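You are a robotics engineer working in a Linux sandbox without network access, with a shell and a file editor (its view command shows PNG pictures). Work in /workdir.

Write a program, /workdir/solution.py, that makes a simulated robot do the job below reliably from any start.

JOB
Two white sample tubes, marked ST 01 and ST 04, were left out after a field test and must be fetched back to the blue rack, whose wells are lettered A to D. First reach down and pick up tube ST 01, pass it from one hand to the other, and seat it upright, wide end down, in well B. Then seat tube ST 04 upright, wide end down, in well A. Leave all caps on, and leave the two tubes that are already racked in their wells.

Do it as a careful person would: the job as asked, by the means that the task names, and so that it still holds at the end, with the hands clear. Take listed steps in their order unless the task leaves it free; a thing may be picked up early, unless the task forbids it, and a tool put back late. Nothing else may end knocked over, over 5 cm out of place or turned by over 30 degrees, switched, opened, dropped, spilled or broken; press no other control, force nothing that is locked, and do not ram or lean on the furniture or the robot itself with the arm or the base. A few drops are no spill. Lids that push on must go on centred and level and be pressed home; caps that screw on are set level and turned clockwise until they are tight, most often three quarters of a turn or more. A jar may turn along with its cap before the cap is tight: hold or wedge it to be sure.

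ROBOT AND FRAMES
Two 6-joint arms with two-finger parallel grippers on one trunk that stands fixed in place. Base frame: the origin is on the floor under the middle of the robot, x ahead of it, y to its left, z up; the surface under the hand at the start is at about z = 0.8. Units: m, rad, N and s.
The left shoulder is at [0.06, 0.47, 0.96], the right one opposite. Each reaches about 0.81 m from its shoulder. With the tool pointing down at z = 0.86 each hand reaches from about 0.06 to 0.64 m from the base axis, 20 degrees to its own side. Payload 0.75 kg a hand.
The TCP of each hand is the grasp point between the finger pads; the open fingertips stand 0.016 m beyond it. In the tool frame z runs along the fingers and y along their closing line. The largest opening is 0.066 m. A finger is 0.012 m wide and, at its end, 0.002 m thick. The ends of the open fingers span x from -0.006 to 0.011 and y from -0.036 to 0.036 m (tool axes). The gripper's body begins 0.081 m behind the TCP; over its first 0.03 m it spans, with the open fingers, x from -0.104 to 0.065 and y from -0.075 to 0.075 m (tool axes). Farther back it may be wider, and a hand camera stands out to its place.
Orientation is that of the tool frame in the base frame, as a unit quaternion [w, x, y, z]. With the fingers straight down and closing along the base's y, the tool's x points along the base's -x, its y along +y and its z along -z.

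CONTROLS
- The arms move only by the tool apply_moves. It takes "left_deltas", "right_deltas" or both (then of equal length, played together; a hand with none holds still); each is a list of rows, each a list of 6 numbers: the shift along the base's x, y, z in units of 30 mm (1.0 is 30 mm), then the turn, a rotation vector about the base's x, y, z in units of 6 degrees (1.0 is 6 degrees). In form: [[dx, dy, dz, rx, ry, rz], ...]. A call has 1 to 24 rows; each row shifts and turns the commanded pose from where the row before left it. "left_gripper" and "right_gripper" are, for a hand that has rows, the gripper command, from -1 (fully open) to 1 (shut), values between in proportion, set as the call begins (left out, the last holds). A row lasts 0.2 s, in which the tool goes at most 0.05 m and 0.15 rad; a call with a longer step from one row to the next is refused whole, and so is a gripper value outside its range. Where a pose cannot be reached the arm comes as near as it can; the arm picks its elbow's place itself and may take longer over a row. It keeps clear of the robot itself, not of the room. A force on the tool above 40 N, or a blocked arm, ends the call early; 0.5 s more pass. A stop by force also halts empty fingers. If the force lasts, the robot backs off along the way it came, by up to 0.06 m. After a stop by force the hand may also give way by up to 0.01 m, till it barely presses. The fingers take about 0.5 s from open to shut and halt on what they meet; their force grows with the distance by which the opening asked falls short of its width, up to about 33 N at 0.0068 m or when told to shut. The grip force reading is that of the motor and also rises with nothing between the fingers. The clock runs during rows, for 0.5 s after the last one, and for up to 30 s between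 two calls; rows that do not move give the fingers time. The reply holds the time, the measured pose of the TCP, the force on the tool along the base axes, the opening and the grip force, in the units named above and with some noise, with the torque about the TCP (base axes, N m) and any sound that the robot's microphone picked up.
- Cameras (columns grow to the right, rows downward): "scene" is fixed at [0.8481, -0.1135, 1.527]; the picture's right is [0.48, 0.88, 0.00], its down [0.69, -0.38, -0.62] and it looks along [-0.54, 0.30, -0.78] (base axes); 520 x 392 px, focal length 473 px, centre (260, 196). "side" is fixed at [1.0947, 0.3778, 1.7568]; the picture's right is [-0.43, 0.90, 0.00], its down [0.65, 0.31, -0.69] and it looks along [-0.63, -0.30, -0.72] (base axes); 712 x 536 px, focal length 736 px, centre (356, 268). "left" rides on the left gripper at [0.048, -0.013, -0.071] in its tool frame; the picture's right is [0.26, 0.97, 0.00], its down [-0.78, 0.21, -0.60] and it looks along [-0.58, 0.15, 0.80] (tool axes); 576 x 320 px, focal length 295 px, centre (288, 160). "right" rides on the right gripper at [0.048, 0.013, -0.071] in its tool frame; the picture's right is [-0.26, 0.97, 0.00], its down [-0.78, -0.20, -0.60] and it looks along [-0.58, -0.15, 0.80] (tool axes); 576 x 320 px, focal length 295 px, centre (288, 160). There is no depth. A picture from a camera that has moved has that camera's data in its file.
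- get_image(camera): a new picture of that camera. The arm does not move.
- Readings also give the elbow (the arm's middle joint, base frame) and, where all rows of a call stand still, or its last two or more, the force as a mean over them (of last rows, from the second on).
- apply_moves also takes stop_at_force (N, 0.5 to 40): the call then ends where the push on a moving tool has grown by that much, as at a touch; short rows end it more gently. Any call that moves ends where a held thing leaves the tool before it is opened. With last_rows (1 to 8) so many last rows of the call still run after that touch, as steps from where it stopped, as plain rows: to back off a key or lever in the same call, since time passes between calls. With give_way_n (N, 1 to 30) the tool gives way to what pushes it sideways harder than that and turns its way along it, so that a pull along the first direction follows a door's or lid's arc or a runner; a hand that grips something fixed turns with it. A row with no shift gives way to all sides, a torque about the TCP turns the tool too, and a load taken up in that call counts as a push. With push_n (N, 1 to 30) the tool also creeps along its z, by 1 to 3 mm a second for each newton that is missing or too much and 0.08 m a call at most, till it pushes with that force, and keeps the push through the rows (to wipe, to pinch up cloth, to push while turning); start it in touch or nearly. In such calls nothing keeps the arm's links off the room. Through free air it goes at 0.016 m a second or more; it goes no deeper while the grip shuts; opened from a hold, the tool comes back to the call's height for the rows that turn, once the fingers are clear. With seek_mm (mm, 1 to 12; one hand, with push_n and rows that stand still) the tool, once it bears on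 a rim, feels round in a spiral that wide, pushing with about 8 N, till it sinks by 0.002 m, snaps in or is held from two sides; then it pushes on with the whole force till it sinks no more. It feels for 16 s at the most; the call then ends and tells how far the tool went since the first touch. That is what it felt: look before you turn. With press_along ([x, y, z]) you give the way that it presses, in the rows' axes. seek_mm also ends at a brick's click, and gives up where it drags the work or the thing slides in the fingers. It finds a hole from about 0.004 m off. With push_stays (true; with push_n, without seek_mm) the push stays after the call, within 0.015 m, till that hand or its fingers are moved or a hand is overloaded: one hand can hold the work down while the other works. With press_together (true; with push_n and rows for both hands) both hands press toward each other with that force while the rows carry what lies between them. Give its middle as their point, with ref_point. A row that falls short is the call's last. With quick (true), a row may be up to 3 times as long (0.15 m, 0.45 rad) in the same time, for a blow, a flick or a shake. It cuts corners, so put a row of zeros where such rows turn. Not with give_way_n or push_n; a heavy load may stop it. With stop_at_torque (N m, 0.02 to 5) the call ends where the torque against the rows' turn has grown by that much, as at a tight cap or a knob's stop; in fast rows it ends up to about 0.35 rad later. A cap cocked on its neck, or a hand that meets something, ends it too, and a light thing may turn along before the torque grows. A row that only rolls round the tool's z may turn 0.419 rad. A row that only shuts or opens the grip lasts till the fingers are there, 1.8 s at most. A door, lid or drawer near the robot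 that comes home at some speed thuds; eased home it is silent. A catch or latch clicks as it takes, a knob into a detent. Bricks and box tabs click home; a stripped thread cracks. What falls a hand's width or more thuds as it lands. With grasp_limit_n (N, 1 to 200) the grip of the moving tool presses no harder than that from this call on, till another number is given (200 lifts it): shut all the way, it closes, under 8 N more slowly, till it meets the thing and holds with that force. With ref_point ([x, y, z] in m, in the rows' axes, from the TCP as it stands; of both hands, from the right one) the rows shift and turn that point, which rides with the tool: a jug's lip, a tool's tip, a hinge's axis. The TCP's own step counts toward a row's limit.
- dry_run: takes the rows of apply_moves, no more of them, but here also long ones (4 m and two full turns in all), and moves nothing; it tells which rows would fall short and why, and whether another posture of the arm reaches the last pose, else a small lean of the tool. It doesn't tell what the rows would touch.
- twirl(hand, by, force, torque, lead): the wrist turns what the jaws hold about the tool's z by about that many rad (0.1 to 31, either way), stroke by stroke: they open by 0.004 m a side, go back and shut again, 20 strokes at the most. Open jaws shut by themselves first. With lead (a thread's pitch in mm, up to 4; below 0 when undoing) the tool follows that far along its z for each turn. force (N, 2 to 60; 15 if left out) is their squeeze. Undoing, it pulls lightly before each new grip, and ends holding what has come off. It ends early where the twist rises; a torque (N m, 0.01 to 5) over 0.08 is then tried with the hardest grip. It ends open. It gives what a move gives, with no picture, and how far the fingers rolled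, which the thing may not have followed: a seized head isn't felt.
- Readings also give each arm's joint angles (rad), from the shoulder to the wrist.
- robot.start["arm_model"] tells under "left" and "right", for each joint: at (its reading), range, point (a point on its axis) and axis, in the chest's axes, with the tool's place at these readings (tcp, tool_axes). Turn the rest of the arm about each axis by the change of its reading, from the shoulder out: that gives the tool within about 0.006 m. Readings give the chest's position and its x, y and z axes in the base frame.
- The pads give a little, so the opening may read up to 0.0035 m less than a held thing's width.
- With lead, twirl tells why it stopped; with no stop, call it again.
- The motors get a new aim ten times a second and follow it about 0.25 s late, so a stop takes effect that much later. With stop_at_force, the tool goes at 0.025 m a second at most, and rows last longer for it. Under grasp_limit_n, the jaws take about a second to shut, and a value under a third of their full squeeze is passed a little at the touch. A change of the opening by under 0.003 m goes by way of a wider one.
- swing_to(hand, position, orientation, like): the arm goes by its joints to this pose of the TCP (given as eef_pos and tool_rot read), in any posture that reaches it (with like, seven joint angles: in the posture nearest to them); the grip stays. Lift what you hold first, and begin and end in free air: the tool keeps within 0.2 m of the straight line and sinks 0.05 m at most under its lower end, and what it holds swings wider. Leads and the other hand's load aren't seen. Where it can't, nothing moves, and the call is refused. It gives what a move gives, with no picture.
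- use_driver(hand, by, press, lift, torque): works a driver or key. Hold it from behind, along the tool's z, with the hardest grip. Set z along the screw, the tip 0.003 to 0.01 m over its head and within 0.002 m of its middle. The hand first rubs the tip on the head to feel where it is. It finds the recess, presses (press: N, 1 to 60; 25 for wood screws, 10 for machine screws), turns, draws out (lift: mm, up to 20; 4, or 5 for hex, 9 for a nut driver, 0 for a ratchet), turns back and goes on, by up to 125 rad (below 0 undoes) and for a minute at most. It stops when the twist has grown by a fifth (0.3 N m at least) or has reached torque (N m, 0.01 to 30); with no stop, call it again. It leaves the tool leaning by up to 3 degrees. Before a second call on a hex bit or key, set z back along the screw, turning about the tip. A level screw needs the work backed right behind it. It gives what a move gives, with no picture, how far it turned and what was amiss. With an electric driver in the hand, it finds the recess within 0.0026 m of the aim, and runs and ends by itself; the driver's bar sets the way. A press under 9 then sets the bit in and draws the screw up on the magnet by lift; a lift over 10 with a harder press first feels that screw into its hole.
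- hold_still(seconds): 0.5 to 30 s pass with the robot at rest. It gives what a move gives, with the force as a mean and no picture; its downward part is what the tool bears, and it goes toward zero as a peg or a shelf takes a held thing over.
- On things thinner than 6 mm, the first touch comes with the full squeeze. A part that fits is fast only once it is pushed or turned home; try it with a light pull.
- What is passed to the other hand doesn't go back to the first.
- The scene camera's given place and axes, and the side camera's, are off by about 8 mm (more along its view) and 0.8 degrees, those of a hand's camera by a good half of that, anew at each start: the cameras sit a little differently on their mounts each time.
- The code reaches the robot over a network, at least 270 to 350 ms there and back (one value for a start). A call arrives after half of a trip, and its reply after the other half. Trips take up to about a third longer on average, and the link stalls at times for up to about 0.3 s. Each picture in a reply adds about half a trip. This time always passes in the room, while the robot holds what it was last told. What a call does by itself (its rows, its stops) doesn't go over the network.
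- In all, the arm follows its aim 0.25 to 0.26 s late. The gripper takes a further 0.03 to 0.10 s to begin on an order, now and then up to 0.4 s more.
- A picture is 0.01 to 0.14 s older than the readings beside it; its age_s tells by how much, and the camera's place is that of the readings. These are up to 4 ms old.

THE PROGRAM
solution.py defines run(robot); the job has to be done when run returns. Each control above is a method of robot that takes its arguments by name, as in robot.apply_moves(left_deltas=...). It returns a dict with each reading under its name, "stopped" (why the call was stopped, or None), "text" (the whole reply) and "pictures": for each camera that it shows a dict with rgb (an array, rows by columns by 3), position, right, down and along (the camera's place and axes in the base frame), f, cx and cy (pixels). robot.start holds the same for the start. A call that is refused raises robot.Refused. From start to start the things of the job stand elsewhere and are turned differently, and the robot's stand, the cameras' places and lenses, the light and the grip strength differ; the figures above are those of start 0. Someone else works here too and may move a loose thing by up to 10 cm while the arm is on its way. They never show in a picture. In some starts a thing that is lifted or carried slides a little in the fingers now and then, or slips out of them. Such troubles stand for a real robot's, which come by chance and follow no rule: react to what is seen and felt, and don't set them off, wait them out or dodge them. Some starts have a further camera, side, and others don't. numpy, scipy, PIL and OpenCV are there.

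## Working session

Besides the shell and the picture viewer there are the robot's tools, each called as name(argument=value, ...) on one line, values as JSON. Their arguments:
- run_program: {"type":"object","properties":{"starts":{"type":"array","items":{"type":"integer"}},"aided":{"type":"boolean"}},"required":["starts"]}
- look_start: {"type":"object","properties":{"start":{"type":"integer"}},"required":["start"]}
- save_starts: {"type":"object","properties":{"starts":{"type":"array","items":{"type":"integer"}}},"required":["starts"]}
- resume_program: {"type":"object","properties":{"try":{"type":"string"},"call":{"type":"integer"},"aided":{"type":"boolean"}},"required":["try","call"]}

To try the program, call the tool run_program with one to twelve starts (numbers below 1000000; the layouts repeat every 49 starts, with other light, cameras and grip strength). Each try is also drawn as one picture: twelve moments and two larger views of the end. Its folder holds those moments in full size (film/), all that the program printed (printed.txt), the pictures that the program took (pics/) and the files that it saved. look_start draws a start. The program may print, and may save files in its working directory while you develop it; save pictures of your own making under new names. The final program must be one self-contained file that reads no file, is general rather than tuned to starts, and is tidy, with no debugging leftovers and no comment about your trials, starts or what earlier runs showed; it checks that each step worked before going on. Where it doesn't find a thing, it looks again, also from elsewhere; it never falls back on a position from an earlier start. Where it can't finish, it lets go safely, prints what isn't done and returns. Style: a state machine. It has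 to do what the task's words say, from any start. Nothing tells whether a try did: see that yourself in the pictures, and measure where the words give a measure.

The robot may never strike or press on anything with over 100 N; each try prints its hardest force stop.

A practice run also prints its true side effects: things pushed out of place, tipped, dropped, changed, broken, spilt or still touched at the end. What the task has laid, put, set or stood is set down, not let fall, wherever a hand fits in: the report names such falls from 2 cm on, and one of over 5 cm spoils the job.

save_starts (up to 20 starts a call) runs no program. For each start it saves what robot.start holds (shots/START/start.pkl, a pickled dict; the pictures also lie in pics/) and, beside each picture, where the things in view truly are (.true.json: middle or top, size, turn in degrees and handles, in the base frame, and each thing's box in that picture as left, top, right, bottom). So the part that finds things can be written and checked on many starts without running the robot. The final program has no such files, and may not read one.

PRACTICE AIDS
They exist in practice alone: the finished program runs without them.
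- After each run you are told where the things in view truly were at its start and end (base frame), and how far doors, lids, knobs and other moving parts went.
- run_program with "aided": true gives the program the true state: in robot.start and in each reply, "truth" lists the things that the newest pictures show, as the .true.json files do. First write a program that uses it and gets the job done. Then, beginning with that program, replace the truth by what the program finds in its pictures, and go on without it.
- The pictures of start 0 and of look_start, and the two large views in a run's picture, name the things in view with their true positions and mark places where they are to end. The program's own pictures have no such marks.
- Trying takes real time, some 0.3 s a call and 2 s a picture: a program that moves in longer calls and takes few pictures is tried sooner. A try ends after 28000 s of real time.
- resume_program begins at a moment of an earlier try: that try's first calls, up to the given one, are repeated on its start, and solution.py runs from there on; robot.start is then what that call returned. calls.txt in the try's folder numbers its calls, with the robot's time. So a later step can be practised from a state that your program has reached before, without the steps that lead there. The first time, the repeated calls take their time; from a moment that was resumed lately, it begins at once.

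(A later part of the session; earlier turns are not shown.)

```bash
cd /workdir; python dev/dig.py 028 | cut -c1-900; for s in 14 33; do echo; awk '/TEST DROP/{f=1} f' runs/028_start$s/log.txt | awk '/== OBSERVE/{exit} {print}' | grep -v "rack F\|arrived\|label" | cut -c1-200 | head -60; done
```

```text
028_start14 390.5s real 899 cpu 73 pics 113 align [3, 3] err max 1.2 grips 136 141 164 144 | PRES:#35 TEST DROP PRES:#36 TEXT left hand out of reach, approached as far as the arm can: row 3 (row 3: the  PRES:#37 TEXT left hand out of reach, approached as far as the arm can: row 9 (row 9: the  PRES:#38 !! SETBACK the tube has left the left hand SURV:moved#44 SURV:moved#44
028_start20 503.6s real 1105 cpu 112 pics 128 align [3, 3] err max 1.6 grips 138 161 133 167 143 | PRES:#41 TEST DROP PRES:#42 TEXT left hand out of reach, approached as far as the arm can: row 3 (row 3: the  PRES:#43 TEXT heard: thud PRES:#44 !! SETBACK the tube has left the left hand SURV:TILT#49[0.39, 0.187, 0.816]93 SURV:moved#50 SURV:moved#50 SURV:moved#55 SURV:moved#55 LIFT:TILT#74[0.39, 0.189, 0.868]93
028_start33 456.3s real 1015 cpu 97 pics 119 align [3, 3] err max 2.6 grips 144 166 139 165 133 | PRES:#33 TEST DROP PRES:#35 TEXT heard: thud PRES:#36 !! SETBACK the tube has left the left hand SURV:TILT#41[0.563, 0.318, 0.817]93 SURV:moved#42 SURV:moved#46 SURV:moved#46 LIFT:TILT#64[0.563, 0.32, 0.869]93 PUT_:TILT#68[0.588, 0.283, 0.889]82 LET_:trk26FF LET_:trk27FF LET_:trk28FF LET_:trk29FF
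/028_start4 606.6s real 1302 cpu 128 pics 162 align [3, 4] err max 0.8 grips 137 151 163 133 16 148 | PRES:#46 TEST DROP PRES:#47 TEXT left hand out of reach, approached as far as the arm can: row 3 (row 3: the  PRES:#48 TEXT heard: thud PRES:#49 !! SETBACK the tube has left the left hand SURV:TILT#54[0.397, 0.232, 0.816]93 SURV:moved#55 SURV:moved#55 SURV:moved#55 SURV:moved#60 SURV:moved#60 LIFT:TILT#123[0.395, 0.233, 0.866]93 PUT_: #125 REFUSED swing_to it found no way there; nothing moved [41.1, 5.4, 0.0, 116.9, - PUT_: #126 REFUSED swing_to it found no way there; nothing moved [31.6, 0.0, 0.0, 120.0, - HOVE:trk47FF HOVE:trk48FF HOVE:trk49FF HOVE:trk50FF

  56.1 #35 TEST DROP
  59.5 #36 TEXT left hand out of reach, approached as far as the arm can: row 3 (row 3: the arm can't take that pose from this posture; short by 0.0 m and 0.105 rad)
  62.5 #37 TEXT left hand out of reach, approached as far as the arm can: row 9 (row 9: the arm can't take that pose from this posture; short by 0.013 m and 0.087 rad)
  64.7 #38 !! SETBACK the tube has left the left hand
  64.7 #38 == DRAW_BACK left ST 01
  70.9 #41   glided left lead [0.1, 1.8, 0.8, -1.1, -0.0, 0.9] miss [0.9, -2.2, -7.4] [0.1, 0.8, 5.2]
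  72.9 #42   glided right lead [0.0, -0.9, -0.0, -0.1, -0.4, 0.1] miss [0.0, 0.0, 0.0] [0.0, 0.0, 0.0]
  72.9 #42 == SURVEY left ST 01
  72.9 #43   truth new [([0.588, 0.217, 0.895], 0)]
  72.9 #44   stays False ST 01 [0.613 0.206 0.8  ] cam [ 0.97 -0.27  1.36]
  72.9 #44   stays False ST 01 [0.613 0.206 0.8  ] cam [0.92 0.45 1.35]
  72.9 #44   stays None ST 04 [0.436 0.058 0.8  ] cam [0.92 0.45 1.35]
  72.9 #44   stock [ 0.534 -0.105  0.8  ] [('ST 01', [0.589, 0.227, 0.8], [0.0, 0.0, 1.0]), ('ST 04', [0.436, 0.058, 0.8], [0.0, 0.0, 1.0])] [([0.588, 0.217, 0.895], 0), ([0.437, 0.048, 0.895], 0)]
  72.9 #44 == CHOOSE left ST 01
  72.9 #44 == REACH left ST 01
  72.9 #44   route left 4 cpu 0.1 q [23.4, 26.5, 62.5, -2.0, 81.3, -28.6] p [0.54  0.276 1.012]
  96.2 #51   track 13 l ('like 0.78 35/38', [-1.1, -0.5, -0.4], [-0.4, -0.4, -0.0])
  96.2 #51   error left [0.4, 8.0, 1.9] [-2.6, -0.4, 0.9] misfit [-0.1, 0.7, -0.0]
  96.2 #51   route left 4 cpu 0.3 q [26.8, 13.1, 127.4, 0.2, -33.9, -1.0] p [0.515 0.26  0.957]
 107.7 #58 == GRASP left ST 01
 107.7 #60   track 14 l ('like 0.61 15/15', [-0.7, 1.5, 1.4], [-1.2, 0.4, -0.0])
 107.7 #60   error left [1.9, 17.4, 7.0] [-1.1, 0.2, 2.8] misfit [-1.3, -0.0, 0.3]
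 113.0 #62   glided left lead [0.1, -2.3, -0.5, 0.4, -0.2, -0.5] miss [-1.1, -0.9, -2.0] [0.2, 0.2, -0.1]
 113.0 #63   track 15 l ('like 0.57 14/14', [0.3, -0.8, 0.1], [0.3, -0.1, -0.0])
 113.0 #63   error left [1.6, 19.1, 6.7] [-1.2, -0.1, 2.8] misfit [-0.7, 0.2, -0.1]
 116.0 #64   glided left lead [0.1, -0.4, -0.7, 0.7, 0.3, -0.7] miss [0.8, -0.6, 1.0] [0.2, 0.1, -0.1]
 116.0 #65   track 16 l ('like 0.53 13/14', [0.5, -0.3, 1.0], [0.7, -0.2, -0.0])
 116.0 #65   error left [1.1, 20.0, 5.7] [-1.5, -0.8, 2.7] misfit [0.3, 0.1, -0.5]
 116.0 #65   glided left lead [0.1, -0.4, -0.7, 0.7, 0.3, -0.7] miss [1.5, -0.6, 0.8] [0.4, 0.9, 0.0]
 119.0 #66   closed left 0.0141
 119.0 #66 == LIFT left ST 01
 121.5 #67   glided left lead [0.0, -2.5, -0.8, 1.0, -0.1, -0.8] miss [1.4, 0.6, 0.4] [0.1, -0.1, 0.2]
 121.5 #68   truth new [([0.588, 0.216, 0.945], 0)]
 121.5 #69   track 17 FF ('like 0.63 62/67', [0.2, 0.0, 1.2], [-0.2, 0.2, -0.0])
 121.5 #69   error left [0.9, 19.2, 6.8] [-1.9, -0.9, 2.5] misfit [-0.5, 0.2, -0.5]
 121.5 #69   grip left h 153.5 off [2.4, 0.8] pitch 14.5 roll 0.2 0.0141
 121.5 #69 == PRESENT left ST 01
 121.5 #69   route left 4 cpu 0.8 q [44.2, 5.7, 118.5, -80.8, -47.6, 56.8] p [0.291 0.052 1.036]
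 131.8 #74   truth new [([0.329, 0.134, 1.109], 1)]
 134.9 #76   truth new [([0.314, 0.083, 1.05], 2)]
 138.0 #78   truth new [([0.288, 0.049, 0.977], 0)]
 138.0 #79   track 18 FF ('like 0.56 53/60', [-3.0, 4.6, 0.7], [-0.7, 0.2, -0.0])
 138.0 #79   error left [-2.0, 13.0, 8.9] [-2.0, 0.7, 0.4] misfit [-0.4, -0.9, -1.1]
 138.0 #79   grip left h 153.5 off [2.4, 0.8] pitch 14.5 roll 0.2 0.0135
 138.0 #79 == REACH right ST 01
 138.0 #79   route right 2 cpu 0.0 q [56.5, 8.7, 129.5, -32.8, -37.6, 24.1] p [ 0.271 -0.02   0.973]
 146.6 #84 == GRASP right ST 01
 146.6 #85   track 19 r ('like 0.85 19/23', [4.2, -12.0, 8.1], [1.2, -1.4, -0.0])
 146.6 #85   error right [-5.2, 19.0, -8.0] [-2.6, -3.9, 2.9] misfit [0.1, -0.2, 0.6]
 150.9 #87   glided right lead [0.1, -0.4, -0.7, 0.4, -0.4, -0.2] miss [-0.1, 0.8, 2.7] [0.3, -0.2, -0.2]
 150.9 #88   track 20 r ('like 0.71 19/22', [0.6, 0.9, -0.1], [-0.2, -0.3, -0.0])
 150.9 #88   error right [-6.1, 18.1, -7.8] [-2.9, -3.8, 2.8] misfit [-0.0, 0.1, -0.3]
 153.9 #89   glided right lead [0.1, -0.5, -0.7, 0.3, 0.2, 0.2] miss [-1.1, -0.6, -0.0] [-0.3, 0.2, -0.3]
 153.9 #90   track 21 r ('like 0.61 13/13', [0.4, 1.1, -2.6], [0.1, 0.4, 0.0])
 153.9 #90   error right [-6.6, 17.3, -5.1] [-2.5, -4.1, 2.6] misfit [-1.2, 0.1, -1.0]
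 153.9 #90   glided right lead [0.1, -0.5, -0.7, 0.3, 0.2, 0.2] miss [0.7, 0.3, -3.7] [-0.8, 0.4, -0.2]
 156.8 #91   closed right 0.0164
 156.8 #91 == LET_GO right ST 01
 163.2 #94   glided left lead [-0.0, -0.2, 0.2, 0.4, 0.1, -0.0] miss [-0.4, -1.1, -1.1] [0.2, 0.3, 0.1]
 163.2 #96   track 22 FF ('like 0.53 67/73', [0.1, 0.3, 0.1], [0.2, 0.2, 0.0])

  55.6 #33 TEST DROP
  63.9 #35 TEXT heard: thud
  66.1 #36 !! SETBACK the tube has left the left hand
  66.1 #36 == DRAW_BACK left ST 01
  71.2 #39   glided left lead [-0.0, 2.1, -0.2, -0.3, 0.4, -0.2] miss [2.7, 0.4, -5.3] [0.1, 0.7, -0.5]
  73.0 #40   glided right lead [-0.2, -0.8, -0.2, 0.1, -0.3, -0.1] miss [0.0, 0.0, 0.0] [0.0, 0.0, 0.0]
  73.0 #40 == SURVEY left ST 01
  73.0 #41   truth new [([0.563, 0.318, 0.817], 93)]
  73.0 #42   stays False ST 01 [0.56  0.365 0.8  ] cam [ 0.87 -0.25  1.45]
  73.0 #42   stays None ST 01 [0.56  0.365 0.8  ] cam [0.34 0.8  1.39]
  73.0 #42   route left 2 cpu 0.0 q [15.8, -27.4, 108.0, -3.4, 70.3, 0.9] p [0.367 0.398 1.131]
  84.3 #46   stays False ST 01 [0.56  0.365 0.8  ] cam [ 0.87 -0.25  1.45]
  84.3 #46   stays False ST 01 [0.56  0.365 0.8  ] cam [0.34 0.8  1.39]
  84.3 #46   stock [ 0.59  -0.059  0.8  ] [('ST 04', [0.432, 0.307, 0.8], [0.0, 0.0, 1.0]), ('ST 01', [0.502, 0.39, 0.822], [0.72, -0.69, -0.06])] [([0.563, 0.318, 0.817], 93), ([0.424, 0.301, 0.895],
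  84.3 #46 == CHOOSE left ST 01
  84.3 #46 == REACH left ST 01
  84.3 #46   route left 2 cpu 0.0 q [12.8, 26.2, 61.7, 14.8, 80.2, 116.1] p [0.573 0.309 1.03 ]
 110.6 #50   track 12 l ('like 0.73 35/38', [-1.6, -1.3, -1.5], [-0.4, -0.3, -1.5])
 110.6 #50   error left [7.7, 9.5, 5.7] [-4.4, -1.5, 0.6] misfit [-3.1, 2.1, -1.1]
 110.6 #50   route left 2 cpu 0.0 q [20.2, 44.3, 50.9, -6.2, 88.4, -23.6] p [0.582 0.311 0.907]
 122.0 #54 == GRASP left ST 01
 122.0 #56   track 13 l ('like 0.77 19/22', [1.9, 0.4, -1.0], [-0.1, -0.2, 2.5])
 122.0 #56   error left [9.7, 2.6, 2.1] [-2.0, 1.8, 0.7] misfit [-2.8, -0.7, -0.9]
 125.3 #57   glided left lead [-0.2, -2.6, -0.1, 0.3, -0.1, -0.2] miss [-1.3, 1.7, -0.8] [-0.4, 0.2, 0.5]
 125.3 #58   track 14 l ('like 0.88 19/22', [1.4, -1.4, -0.2], [-0.0, 0.0, -0.3])
 125.3 #58   error left [8.2, 4.5, 2.7] [-2.1, 1.5, 1.2] misfit [-0.9, -0.4, -0.7]
 128.3 #59   glided left lead [-0.3, -0.3, -0.2, 0.3, -0.0, -0.0] miss [-0.6, 0.1, -0.9] [0.1, 0.1, 0.2]
 128.3 #60   track 15 l ('like 0.76 16/22', [-1.3, 1.1, 2.3], [-0.0, -0.0, 0.5])
 128.3 #60   error left [9.7, 3.6, 0.6] [-1.7, 1.8, 1.5] misfit [-1.4, -0.2, 0.9]
 128.3 #60   glided left lead [-0.3, -0.3, -0.2, 0.3, -0.0, -0.0] miss [-1.4, 1.6, 1.4] [-0.2, -0.3, 0.2]
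 131.3 #61   closed left 0.0166
 131.3 #61 == LIFT left ST 01
 135.2 #63   glided left lead [0.0, -2.8, -0.5, 0.1, 0.0, 0.2] miss [-0.6, -1.2, -1.9] [-0.0, 0.0, 0.2]
 135.2 #64   truth new [([0.563, 0.32, 0.869], 93)]
 135.2 #65   track 16 FF ('like 0.35 22/25', [-0.2, 0.6, -0.4], [0.6, 0.5, 1.4])
 135.2 #65   error left [9.2, 3.8, -0.3] [-2.8, 0.8, 1.9] misfit [-0.5, -0.1, 1.2]
 135.2 #65   grip left h 109.8 off [-5.1, 0.1] pitch 0.4 roll 0.0 0.0166
 135.2 #65 == PUT_DOWN left ST 01
 135.2 #65   route left 3 cpu 0.2 q [54.7, 28.9, 109.3, -10.3, -47.6, 5.7] p [ 0.407 -0.015  0.97 ]
 139.4 #68   truth new [([0.588, 0.283, 0.889], 82)]
 148.3 #75   truth new [([0.398, -0.02, 0.963], 2)]
 148.3 #76   track 17 FF ('like 0.60 47/52', [-6.5, 6.4, 8.9], [1.6, -0.9, -0.0])
 148.3 #76   error left [17.7, 21.8, 13.3] [-0.2, 2.2, 3.0] misfit [-3.4, 0.2, -1.5]
 148.3 #76   grip left h 109.8 off [-5.1, 0.1] pitch 0.4 roll 0.0 0.0166
 152.1 #77   glided left lead [0.3, -0.6, 0.1, 0.2, -0.4, -0.0] miss [-0.3, -1.8, 3.1] [-0.2, 0.1, -0.6]
 155.5 #79   glided left lead [-0.0, -2.5, -0.3, 0.2, -0.7, 0.0] miss [2.5, 0.4, -0.6] [0.0, 0.0, 0.3]
 157.3 #80   glided left lead [-0.0, -0.5, -0.6, 0.2, -0.6, -0.1] miss [0.6, -0.9, 2.8] [-0.3, -0.3, 0.1]
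 160.8 #82   glided left lead [-0.0, -0.0, -0.5, -0.3, 0.5, 0.1] miss [-1.3, 0.6, -4.2] [0.9, 0.5, -0.3]
 165.0 #85   glided left lead [0.0, -2.5, 0.1, -0.0, 0.2, 0.2] miss [-0.9, -0.7, -0.8] [0.1, 0.2, -0.5]
 168.0 #86   glided left lead [-0.3, -2.2, 0.3, -0.3, -0.6, 0.2] miss [0.0, 2.1, -2.5] [0.1, -0.2, -0.1]
 169.6 #87 == DRAW_BACK left ST 01
 174.9 #88   glided left lead [-0.0, -1.7, -1.0, -0.5, -0.2, 0.2] miss [1.3, -5.2, 5.0] [-0.4, -0.4, -0.4]
 174.9 #88   glided right lead [-0.2, -0.4, -0.2, 0.2, -0.3, -0.2] miss [0.0, 0.0, 0.0] [0.0, 0.0, 0.0]
 174.9 #88 == SURVEY left ST 01
 174.9 #89   truth new [([0.394, -0.017, 0.895], 0)]
 174.9 #90   stock [ 0.59  -0.059  0.8  ] [('ST 04', [0.432, 0.307, 0.8], [0.0, 0.0, 1.0]), ('ST 01', [0.4, -0.01, 0.8], [-0.01, 0.01, 1.0])] [([0.394, -0.017, 0.895], 0), ([0.424, 0.301, 0.895], 0)]
 174.9 #90 == CHOOSE left ST 01
 174.9 #90 == REACH right ST 01
 174.9 #90   route left 2 cpu 0.0 q [15.5, -27.5, 107.8, -3.4, 71.3, 0.3] p [0.366 0.402 1.134]
 190.4 #93   route right 2 cpu 0.0 q [45.6, 20.0, 70.0, 15.1, 77.3, -5.2] p [ 0.376 -0.073  1.03 ]
```

View /workdir/runs/028_start14/film.png

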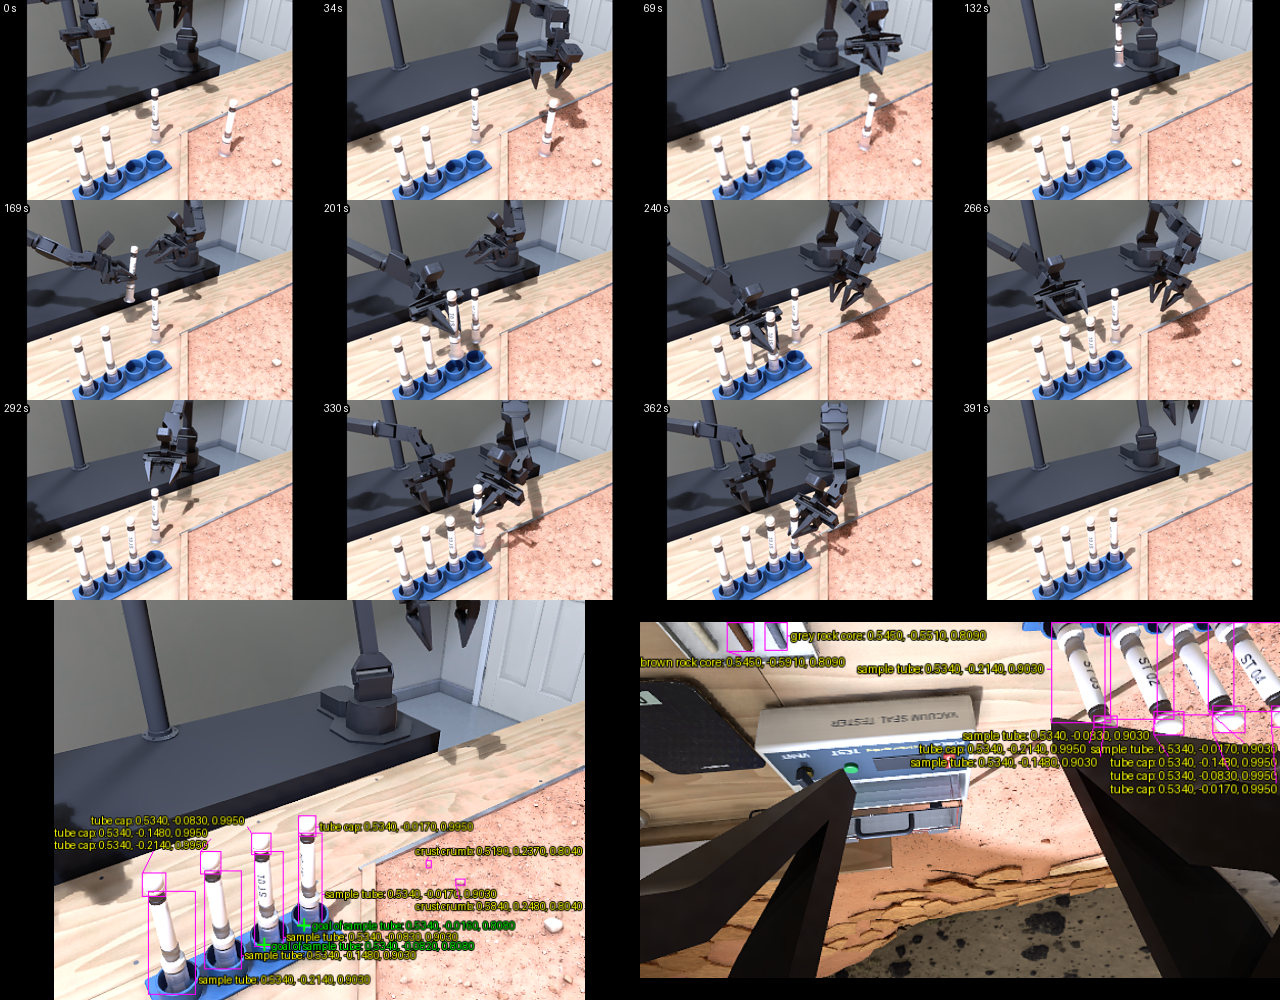

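```bash
cd /workdir; ls; ls dev | head -100; cat dev/build.sh; wc -l dev/p*.py dev/debug.py
```

```text
__pycache__
dev
dev_v1
pics
runs
shots
solution.py
start0
__pycache__
ba.py
bench.pkl
bench.py
build.sh
debug.py
dig.py
ed.py
errs.pkl
f0.txt
f1.txt
fake.py
fake_all.txt
fake_all2.txt
fallen.pkl
fits.pkl
kin.py
lib.py
m0.png
m1.png
mkbench.py
mont.py
old
p0_base.py
p1_vision.py
p2_label.py
p3_arm.py
p4_plan.py
p5_world.py
p6_job.py
rep.py
replay.py
summ.py
t1.py
t10.py
t11.py
t12.py
t13.py
t14.py
t2.py
t20.py
t21.py
t22.py
t23.py
t24.py
t25.py
t26.py
t27.py
t28.py
t29.py
t3.py
t30.py
t31.py
t32.py
t33.py
t34.py
t35.py
t36.py
t37.py
t38.py
t39.py
t4.py
t40.py
t41.py
t42.py
t43.py
t44.out
t44.py
t45.py
t46.py
t47.py
t48.py
t5.py
t6.py
t7.py
t8.py
t9.py
#!/bin/bash
# build.sh [dev [opts]] : writes solution.py
cd /workdir
python - "$@" <<'PY'
import glob,sys
parts=[open(f).read().strip('\n') for f in sorted(glob.glob('dev/p[0-9]_*.py'))]
s='\n\n\n'.join(parts)+'\n'
if len(sys.argv)>1: s+='_OPT=dict(%s)\n'%(sys.argv[2] if len(sys.argv)>2 else '')+open('dev/debug.py').read()
open('solution.py','w').write(s)
PY
python -m py_compile solution.py && wc -l solution.py
   157 dev/p0_base.py
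   534 dev/p1_vision.py
    56 dev/p2_label.py
   350 dev/p3_arm.py
   142 dev/p4_plan.py
   427 dev/p5_world.py
   366 dev/p6_job.py
   149 dev/debug.py
  2181 total
```

```bash
cd /workdir/dev; cat debug.py
```

```text
# ---- dev hooks (not part of the final program)
import pickle as _pk, time as _time, traceback as _tb
_LOG=open('log.txt','w'); _S=dict(truth=None,t=0,n=0,pics=0,job=None,k=0,truths=[],state='')
def _log(*a): print('%6.1f #%d'%(_S['t'],_S['n']),*a,file=_LOG,flush=True)
def _mm(v): return np.round(np.asarray(v)*1000,1).tolist()
def _dg(v): return np.round(np.asarray(v)/DEG,1).tolist()
class _Proxy:
    def __init__(s,r):
        s.r=r; s.start=dict(r.start); s.Refused=r.Refused; _S['truth']=r.start.get('truth'); s.rec=open('replies.pkl','wb')
        if _OPT.get('noside'): s.start['pictures']={k:v for k,v in s.start['pictures'].items() if k!='side'}
        _pk.dump(s.start,s.rec)
    def __getattr__(s,name):
        def call(**kw):
            try: r=getattr(s.r,name)(**kw)
            except s.r.Refused as e: _log('REFUSED',name,e,_dg(kw.get('like',0))); raise
            _S['n']+=1; _S['t']=r.get('t',_S['t']); _pk.dump((name,kw,r if name=='get_image' else {k:v for k,v in r.items() if k!='pictures'}),s.rec); s.rec.flush()
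            if name=='get_image':
                _S['pics']+=1
                if r.get('truth'):
                    _S['truth']=r['truth']
                    if kw['camera'] in ('scene','side'):
                        now=[(t['centre'],t.get('tilt')) for t in r['truth'] if t['name'] in('sample tube','blue tube rack')]
                        new=[x for x in now if all(length(np.subtract(x[0],y))>.004 for y in _S['truths'])]
                        _S['truths']+=[x[0] for x in new]
                        if new: _log('  truth new',new)
            for l in r.get('text','').split('\n'):
                if 'out of reach' in l or 'sound' in l or 'heard' in l: _log('TEXT',l)
            if r.get('stopped'): _log('STOPPED',r['stopped'])
            if 'sound' in r and r['sound']: _log('SOUND',r['sound'])
            return r
        return call
def _true_tubes():
    return [t for t in (_S['truth'] or []) if t['name']=='sample tube']
def _wrap(cls,name,after):
    f=getattr(cls,name)
    def g(self,*a,**k):
        T=_time.process_time(); r=f(self,*a,**k); after(self,r,_time.process_time()-T,*a,**k); return r
    setattr(cls,name,g)
_DROPS=list(_OPT.get('drop',[]))
for _st in State:
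    if _st is not State.DONE:
        def _mk(name):
            f=getattr(Job,name)
            def g(self):
                _log('==',name.upper(),self.hand and self.hand.name,self.tube and self.tube.name)
                try:
                    if _DROPS and self.tube and self.tube.holder and _DROPS[0] in (name,name+self.tube.name[-1]):
                        _DROPS.pop(0); h=self.tube.holder; _log('TEST DROP')
                        if _OPT.get('slide'):
                            h.robot.apply_moves(**{h.name+'_deltas':[[0]*6]*5,h.name+'_gripper':-1.0})
                        elif _OPT.get('out'):
                            g=np.random.default_rng(_S['n']); d=unit((h.tool.p-h.shoulder)*[1,1,0]); d=about(2,g.uniform(-1,1)*_OPT['out']*DEG)@d; w=np.cross(UP,d)
                            h.robot.apply_moves(**{h.name+'_deltas':[[0,0,0,*w]]*5+[[0,0,-.5,0,0,0]]*3+[[0]*6]*3})
                            b=backward(h.tool,Pose())
                            h.robot.apply_moves(**{h.name+'_deltas':[[0]*6]*8+[[0,0,.5,*-w]]*5,h.name+'_gripper':-1.0})
                            r=h.robot.apply_moves(**{h.name+'_deltas':[[0]*6]*5,h.name+'_gripper':1.0}); h.update(r); h.aim=h.joints; h.aim_known=False; h.take_reply(r)
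                        else:
                            b=backward(h.tool,Pose())*.03/.03; s=np.cross(b,UP)*np.random.default_rng(_S['n']).choice([-.4,.4])
                            h.robot.apply_moves(**{h.name+'_deltas':[[*(b+s),0,0,0]]*3+[[0,0,1,0,0,0]]*6+[[0]*6]*5+[[*(-b-s),0,0,0]]*3,h.name+'_gripper':-1.0})
                            r=h.robot.apply_moves(**{h.name+'_deltas':[[0]*6]*5,h.name+'_gripper':1.0}); h.update(r); h.aim=h.joints; h.aim_known=False; h.take_reply(r)
                        h.robot.apply_moves(**{h.name+'_deltas':[[0]*6]*5,h.name+'_gripper':1.0})
                    return f(self)
                except Setback as e: _log('!! SETBACK',e); raise
            setattr(Job,name,g)
        _mk(_st.name.lower())
_tt=track_tube
def track_tube(views,expected,shift,tilt):
    f=_tt(views,expected,shift,tilt); _S['k']+=1
    _pk.dump(dict(views=[(v.image.astype(np.uint8),v.camera.p,v.camera.R,v.f,v.centre) for v in views],expected=(expected.p,expected.R),shift=shift,tilt=tilt,got=f and (f.pose.p,f.pose.R),truth=_S['truth']),open('trk%03d.pkl'%_S['k'],'wb'))
    _log('  track',_S['k'],''.join(v.hand.name[0] if v.hand else 'F' for v in views),f and ('like %.2f %d/%d'%(f.likeness,f.found,f.in_sight),_mm(f.pose.at(.125)-expected.at(.125)),_dg(f.pose.axis-expected.axis)))
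    return f
_rl=read_label
def read_label(v,p):
    r=_rl(v,p); _log('  label',np.round(p.p,2),r); return r
def _after_measure(self,r,T,tube,*a):
    well=well_pose(self.rack,ORDERS[tube.name])
    s=well.inverse()@r; tr=''; W=[t for t in _S['truth'] or [] if t['name']=='rack well '+ORDERS[tube.name]]
    if W and _true_tubes():
        w=np.array(W[0]['top']); t=min(_true_tubes(),key=lambda t:length(np.array(t['centre'])-w-s.at(.095))); tr=('TRUE c',_mm(np.array(t['centre'])-w-.095*UP),'tilt',t['tilt'],'ft',t['foot_top_z'])
    _log('  measure foot',_mm(s.p),'c',_mm(s.at(.095)-.095*UP),'tilt',_dg(s.axis[:2]),*tr)
_wrap(World,'measure_at_rack',_after_measure)
_fr=fit_rack
def fit_rack(v,rack,*a):
    r=_fr(v,rack,*a); np.size(a[1])>1 and a[1][0]>.01 or _log('  rack',v.hand.name if v.hand else 'F',r and (r.found,r.in_sight,_mm(r.pose.p-rack.p))); return r
_wrap(World,'survey',lambda s,r,T,*a: _log('  stock',np.round(s.rack.p,3),[(t.name,np.round(t.pose.p,3).tolist(),np.round(t.pose.axis,2).tolist()) for t in s.tubes],[(t['centre'],t['tilt']) for t in _true_tubes() if t['centre'][2]<.9]))
_wrap(World,'stays',lambda s,r,T,v,t: r or _log('  stays',r,t.name,np.round(t.pose.p,3),'cam',np.round(v.camera.p,2)))
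_wrap(Hand,'correct',lambda s,r,T,*a: _log('  error',s.name,_mm(s.tool.p-s.read.p),_dg(turn_vector(s.tool.R@s.read.R.T)),'misfit',_mm(s.misfit.p)))
_wrap(Hand,'route',lambda s,r,T,g,o: _log('  route',s.name,None if r is None else len(r),'cpu %.1f'%T,'q',_dg(g),'p',np.round(s.tool_at(g).p,3)))
_wrap(Hand,'travel',lambda s,r,T,c: _log('  arrived',s.name,'miss',_mm(s.tool_at(c).p-s.tool.p),'dq',_dg(c-s.joints)))
_wrap(Hand,'glide',lambda s,r,T,g,*a,**k: _log('  glided',s.name,'lead',_dg(s.aim-s.joints),'miss',_mm(g.p-s.tool.p),_dg(s.tool.step_to(g)[3:])))
_wrap(Hand,'close',lambda s,r,T: _log('  closed',s.name,s.opening))
def _grip(h):
    g=squared(h.load.inverse()); return 'h %.1f off %s pitch %.1f roll %.1f'%(g.p[2]*1000,_mm(g.p[:2]),np.arcsin(-g.R[2,2])/DEG,np.arcsin(g.R[2,1])/DEG)
_wrap(World,'check_grip',lambda s,r,T,t: _log('  grip',t.holder.name,_grip(t.holder),t.holder.opening))
if _OPT.get('blind'):
    _sta=standing_tubes
    def standing_tubes(v):
        r=_sta(v) if v.hand or _S.get('found') else []
        v.hand and _log('  standing',v.hand.name,[(np.round(f.pose.p[:2],3).tolist(),round(f.merit,2)) for f in r]); return r
    _fal=fallen_tubes
    def fallen_tubes(v):
        r=_fal(v) if v.hand or _S.get('found') or _OPT['blind']>1 else []
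        v.hand and _log('  fallen',v.hand.name,[(np.round(f.pose.p,3).tolist(),np.round(f.pose.axis,2).tolist(),round(f.merit,2)) for f in r]); return r
    _wrap(World,'survey',lambda s,r,T: _S.update(found=1))
if _OPT.get('move'):
    _MV={'ST 01':1,'ST 04':1}; _br=World.bring
    def _bring(self,hand,tool):
        j=_S['job']; t=j.tube
        if not hand.load and not t.holder and _MV.pop(t.name,0):
            g=np.random.default_rng(int(abs(t.pose.p[0])*1e5))
            for _ in range(50):
                a=g.uniform(0,7); d=g.uniform(.02,.1)*np.array([np.cos(a),np.sin(a),0]); q=hand.solve(Pose(tool.p[None]+d,tool.R))
                if np.isfinite(q).all() and hand.clearance(q,self.obstacles(hand,t))[0]>.03: break
            _log('TEST MOVE',np.round(-d,3)); t.resting=t.resting.shifted(d); j.stance=j.stance.shifted(d); tool=tool.shifted(d)
            if _OPT['move']>1:
                w=self.watch; self.watch=lambda:None
                try:
                    if hand.clearance(q,placed(t.pose.shifted(-d),TUBE_SPHERES))[0]>.03: return _br(self,hand,tool)
                finally: self.watch=w
        return _br(self,hand,tool)
    World.bring=_bring
if _OPT.get('swap'):
    _nt=World.name_tubes
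    def _name(self,**k):
        r=_nt(self,**k)
        if r and not _S.get('swapped'):
            _S['swapped']=1; a,b=self.tubes; a.name,b.name=b.name,a.name; _log('TEST SWAP')
        return r
    World.name_tubes=_name
if _OPT.get('swap',0)>1:
    _nl=World.note_label
    def _note(self,view,tube,seen):
        if _S.get('swapped')==1 and not tube.set_down: return
        if _S.get('swapped')==1:
            _S['swapped']=2; self.forget_names(); raise Setback('TEST the tube is marked otherwise')
        _nl(self,view,tube,seen)
    World.note_label=_note
if _OPT.get('nolabel'):
    _rl2=read_label
    def read_label(v,p):
        r=_rl2(v,p)
        return r if _S['job'].fresh_starts else r and (None,0)
def run(robot):
    T=_time.time(); p=_Proxy(robot)
    try: _S['job']=Job(p); _S['job'].run()
    except Exception: _log(_tb.format_exc()); print(_tb.format_exc()[-600:])
    _log('END real %.0f cpu %.0f pics %d'%(_time.time()-T,_time.process_time(),_S['pics']))
```

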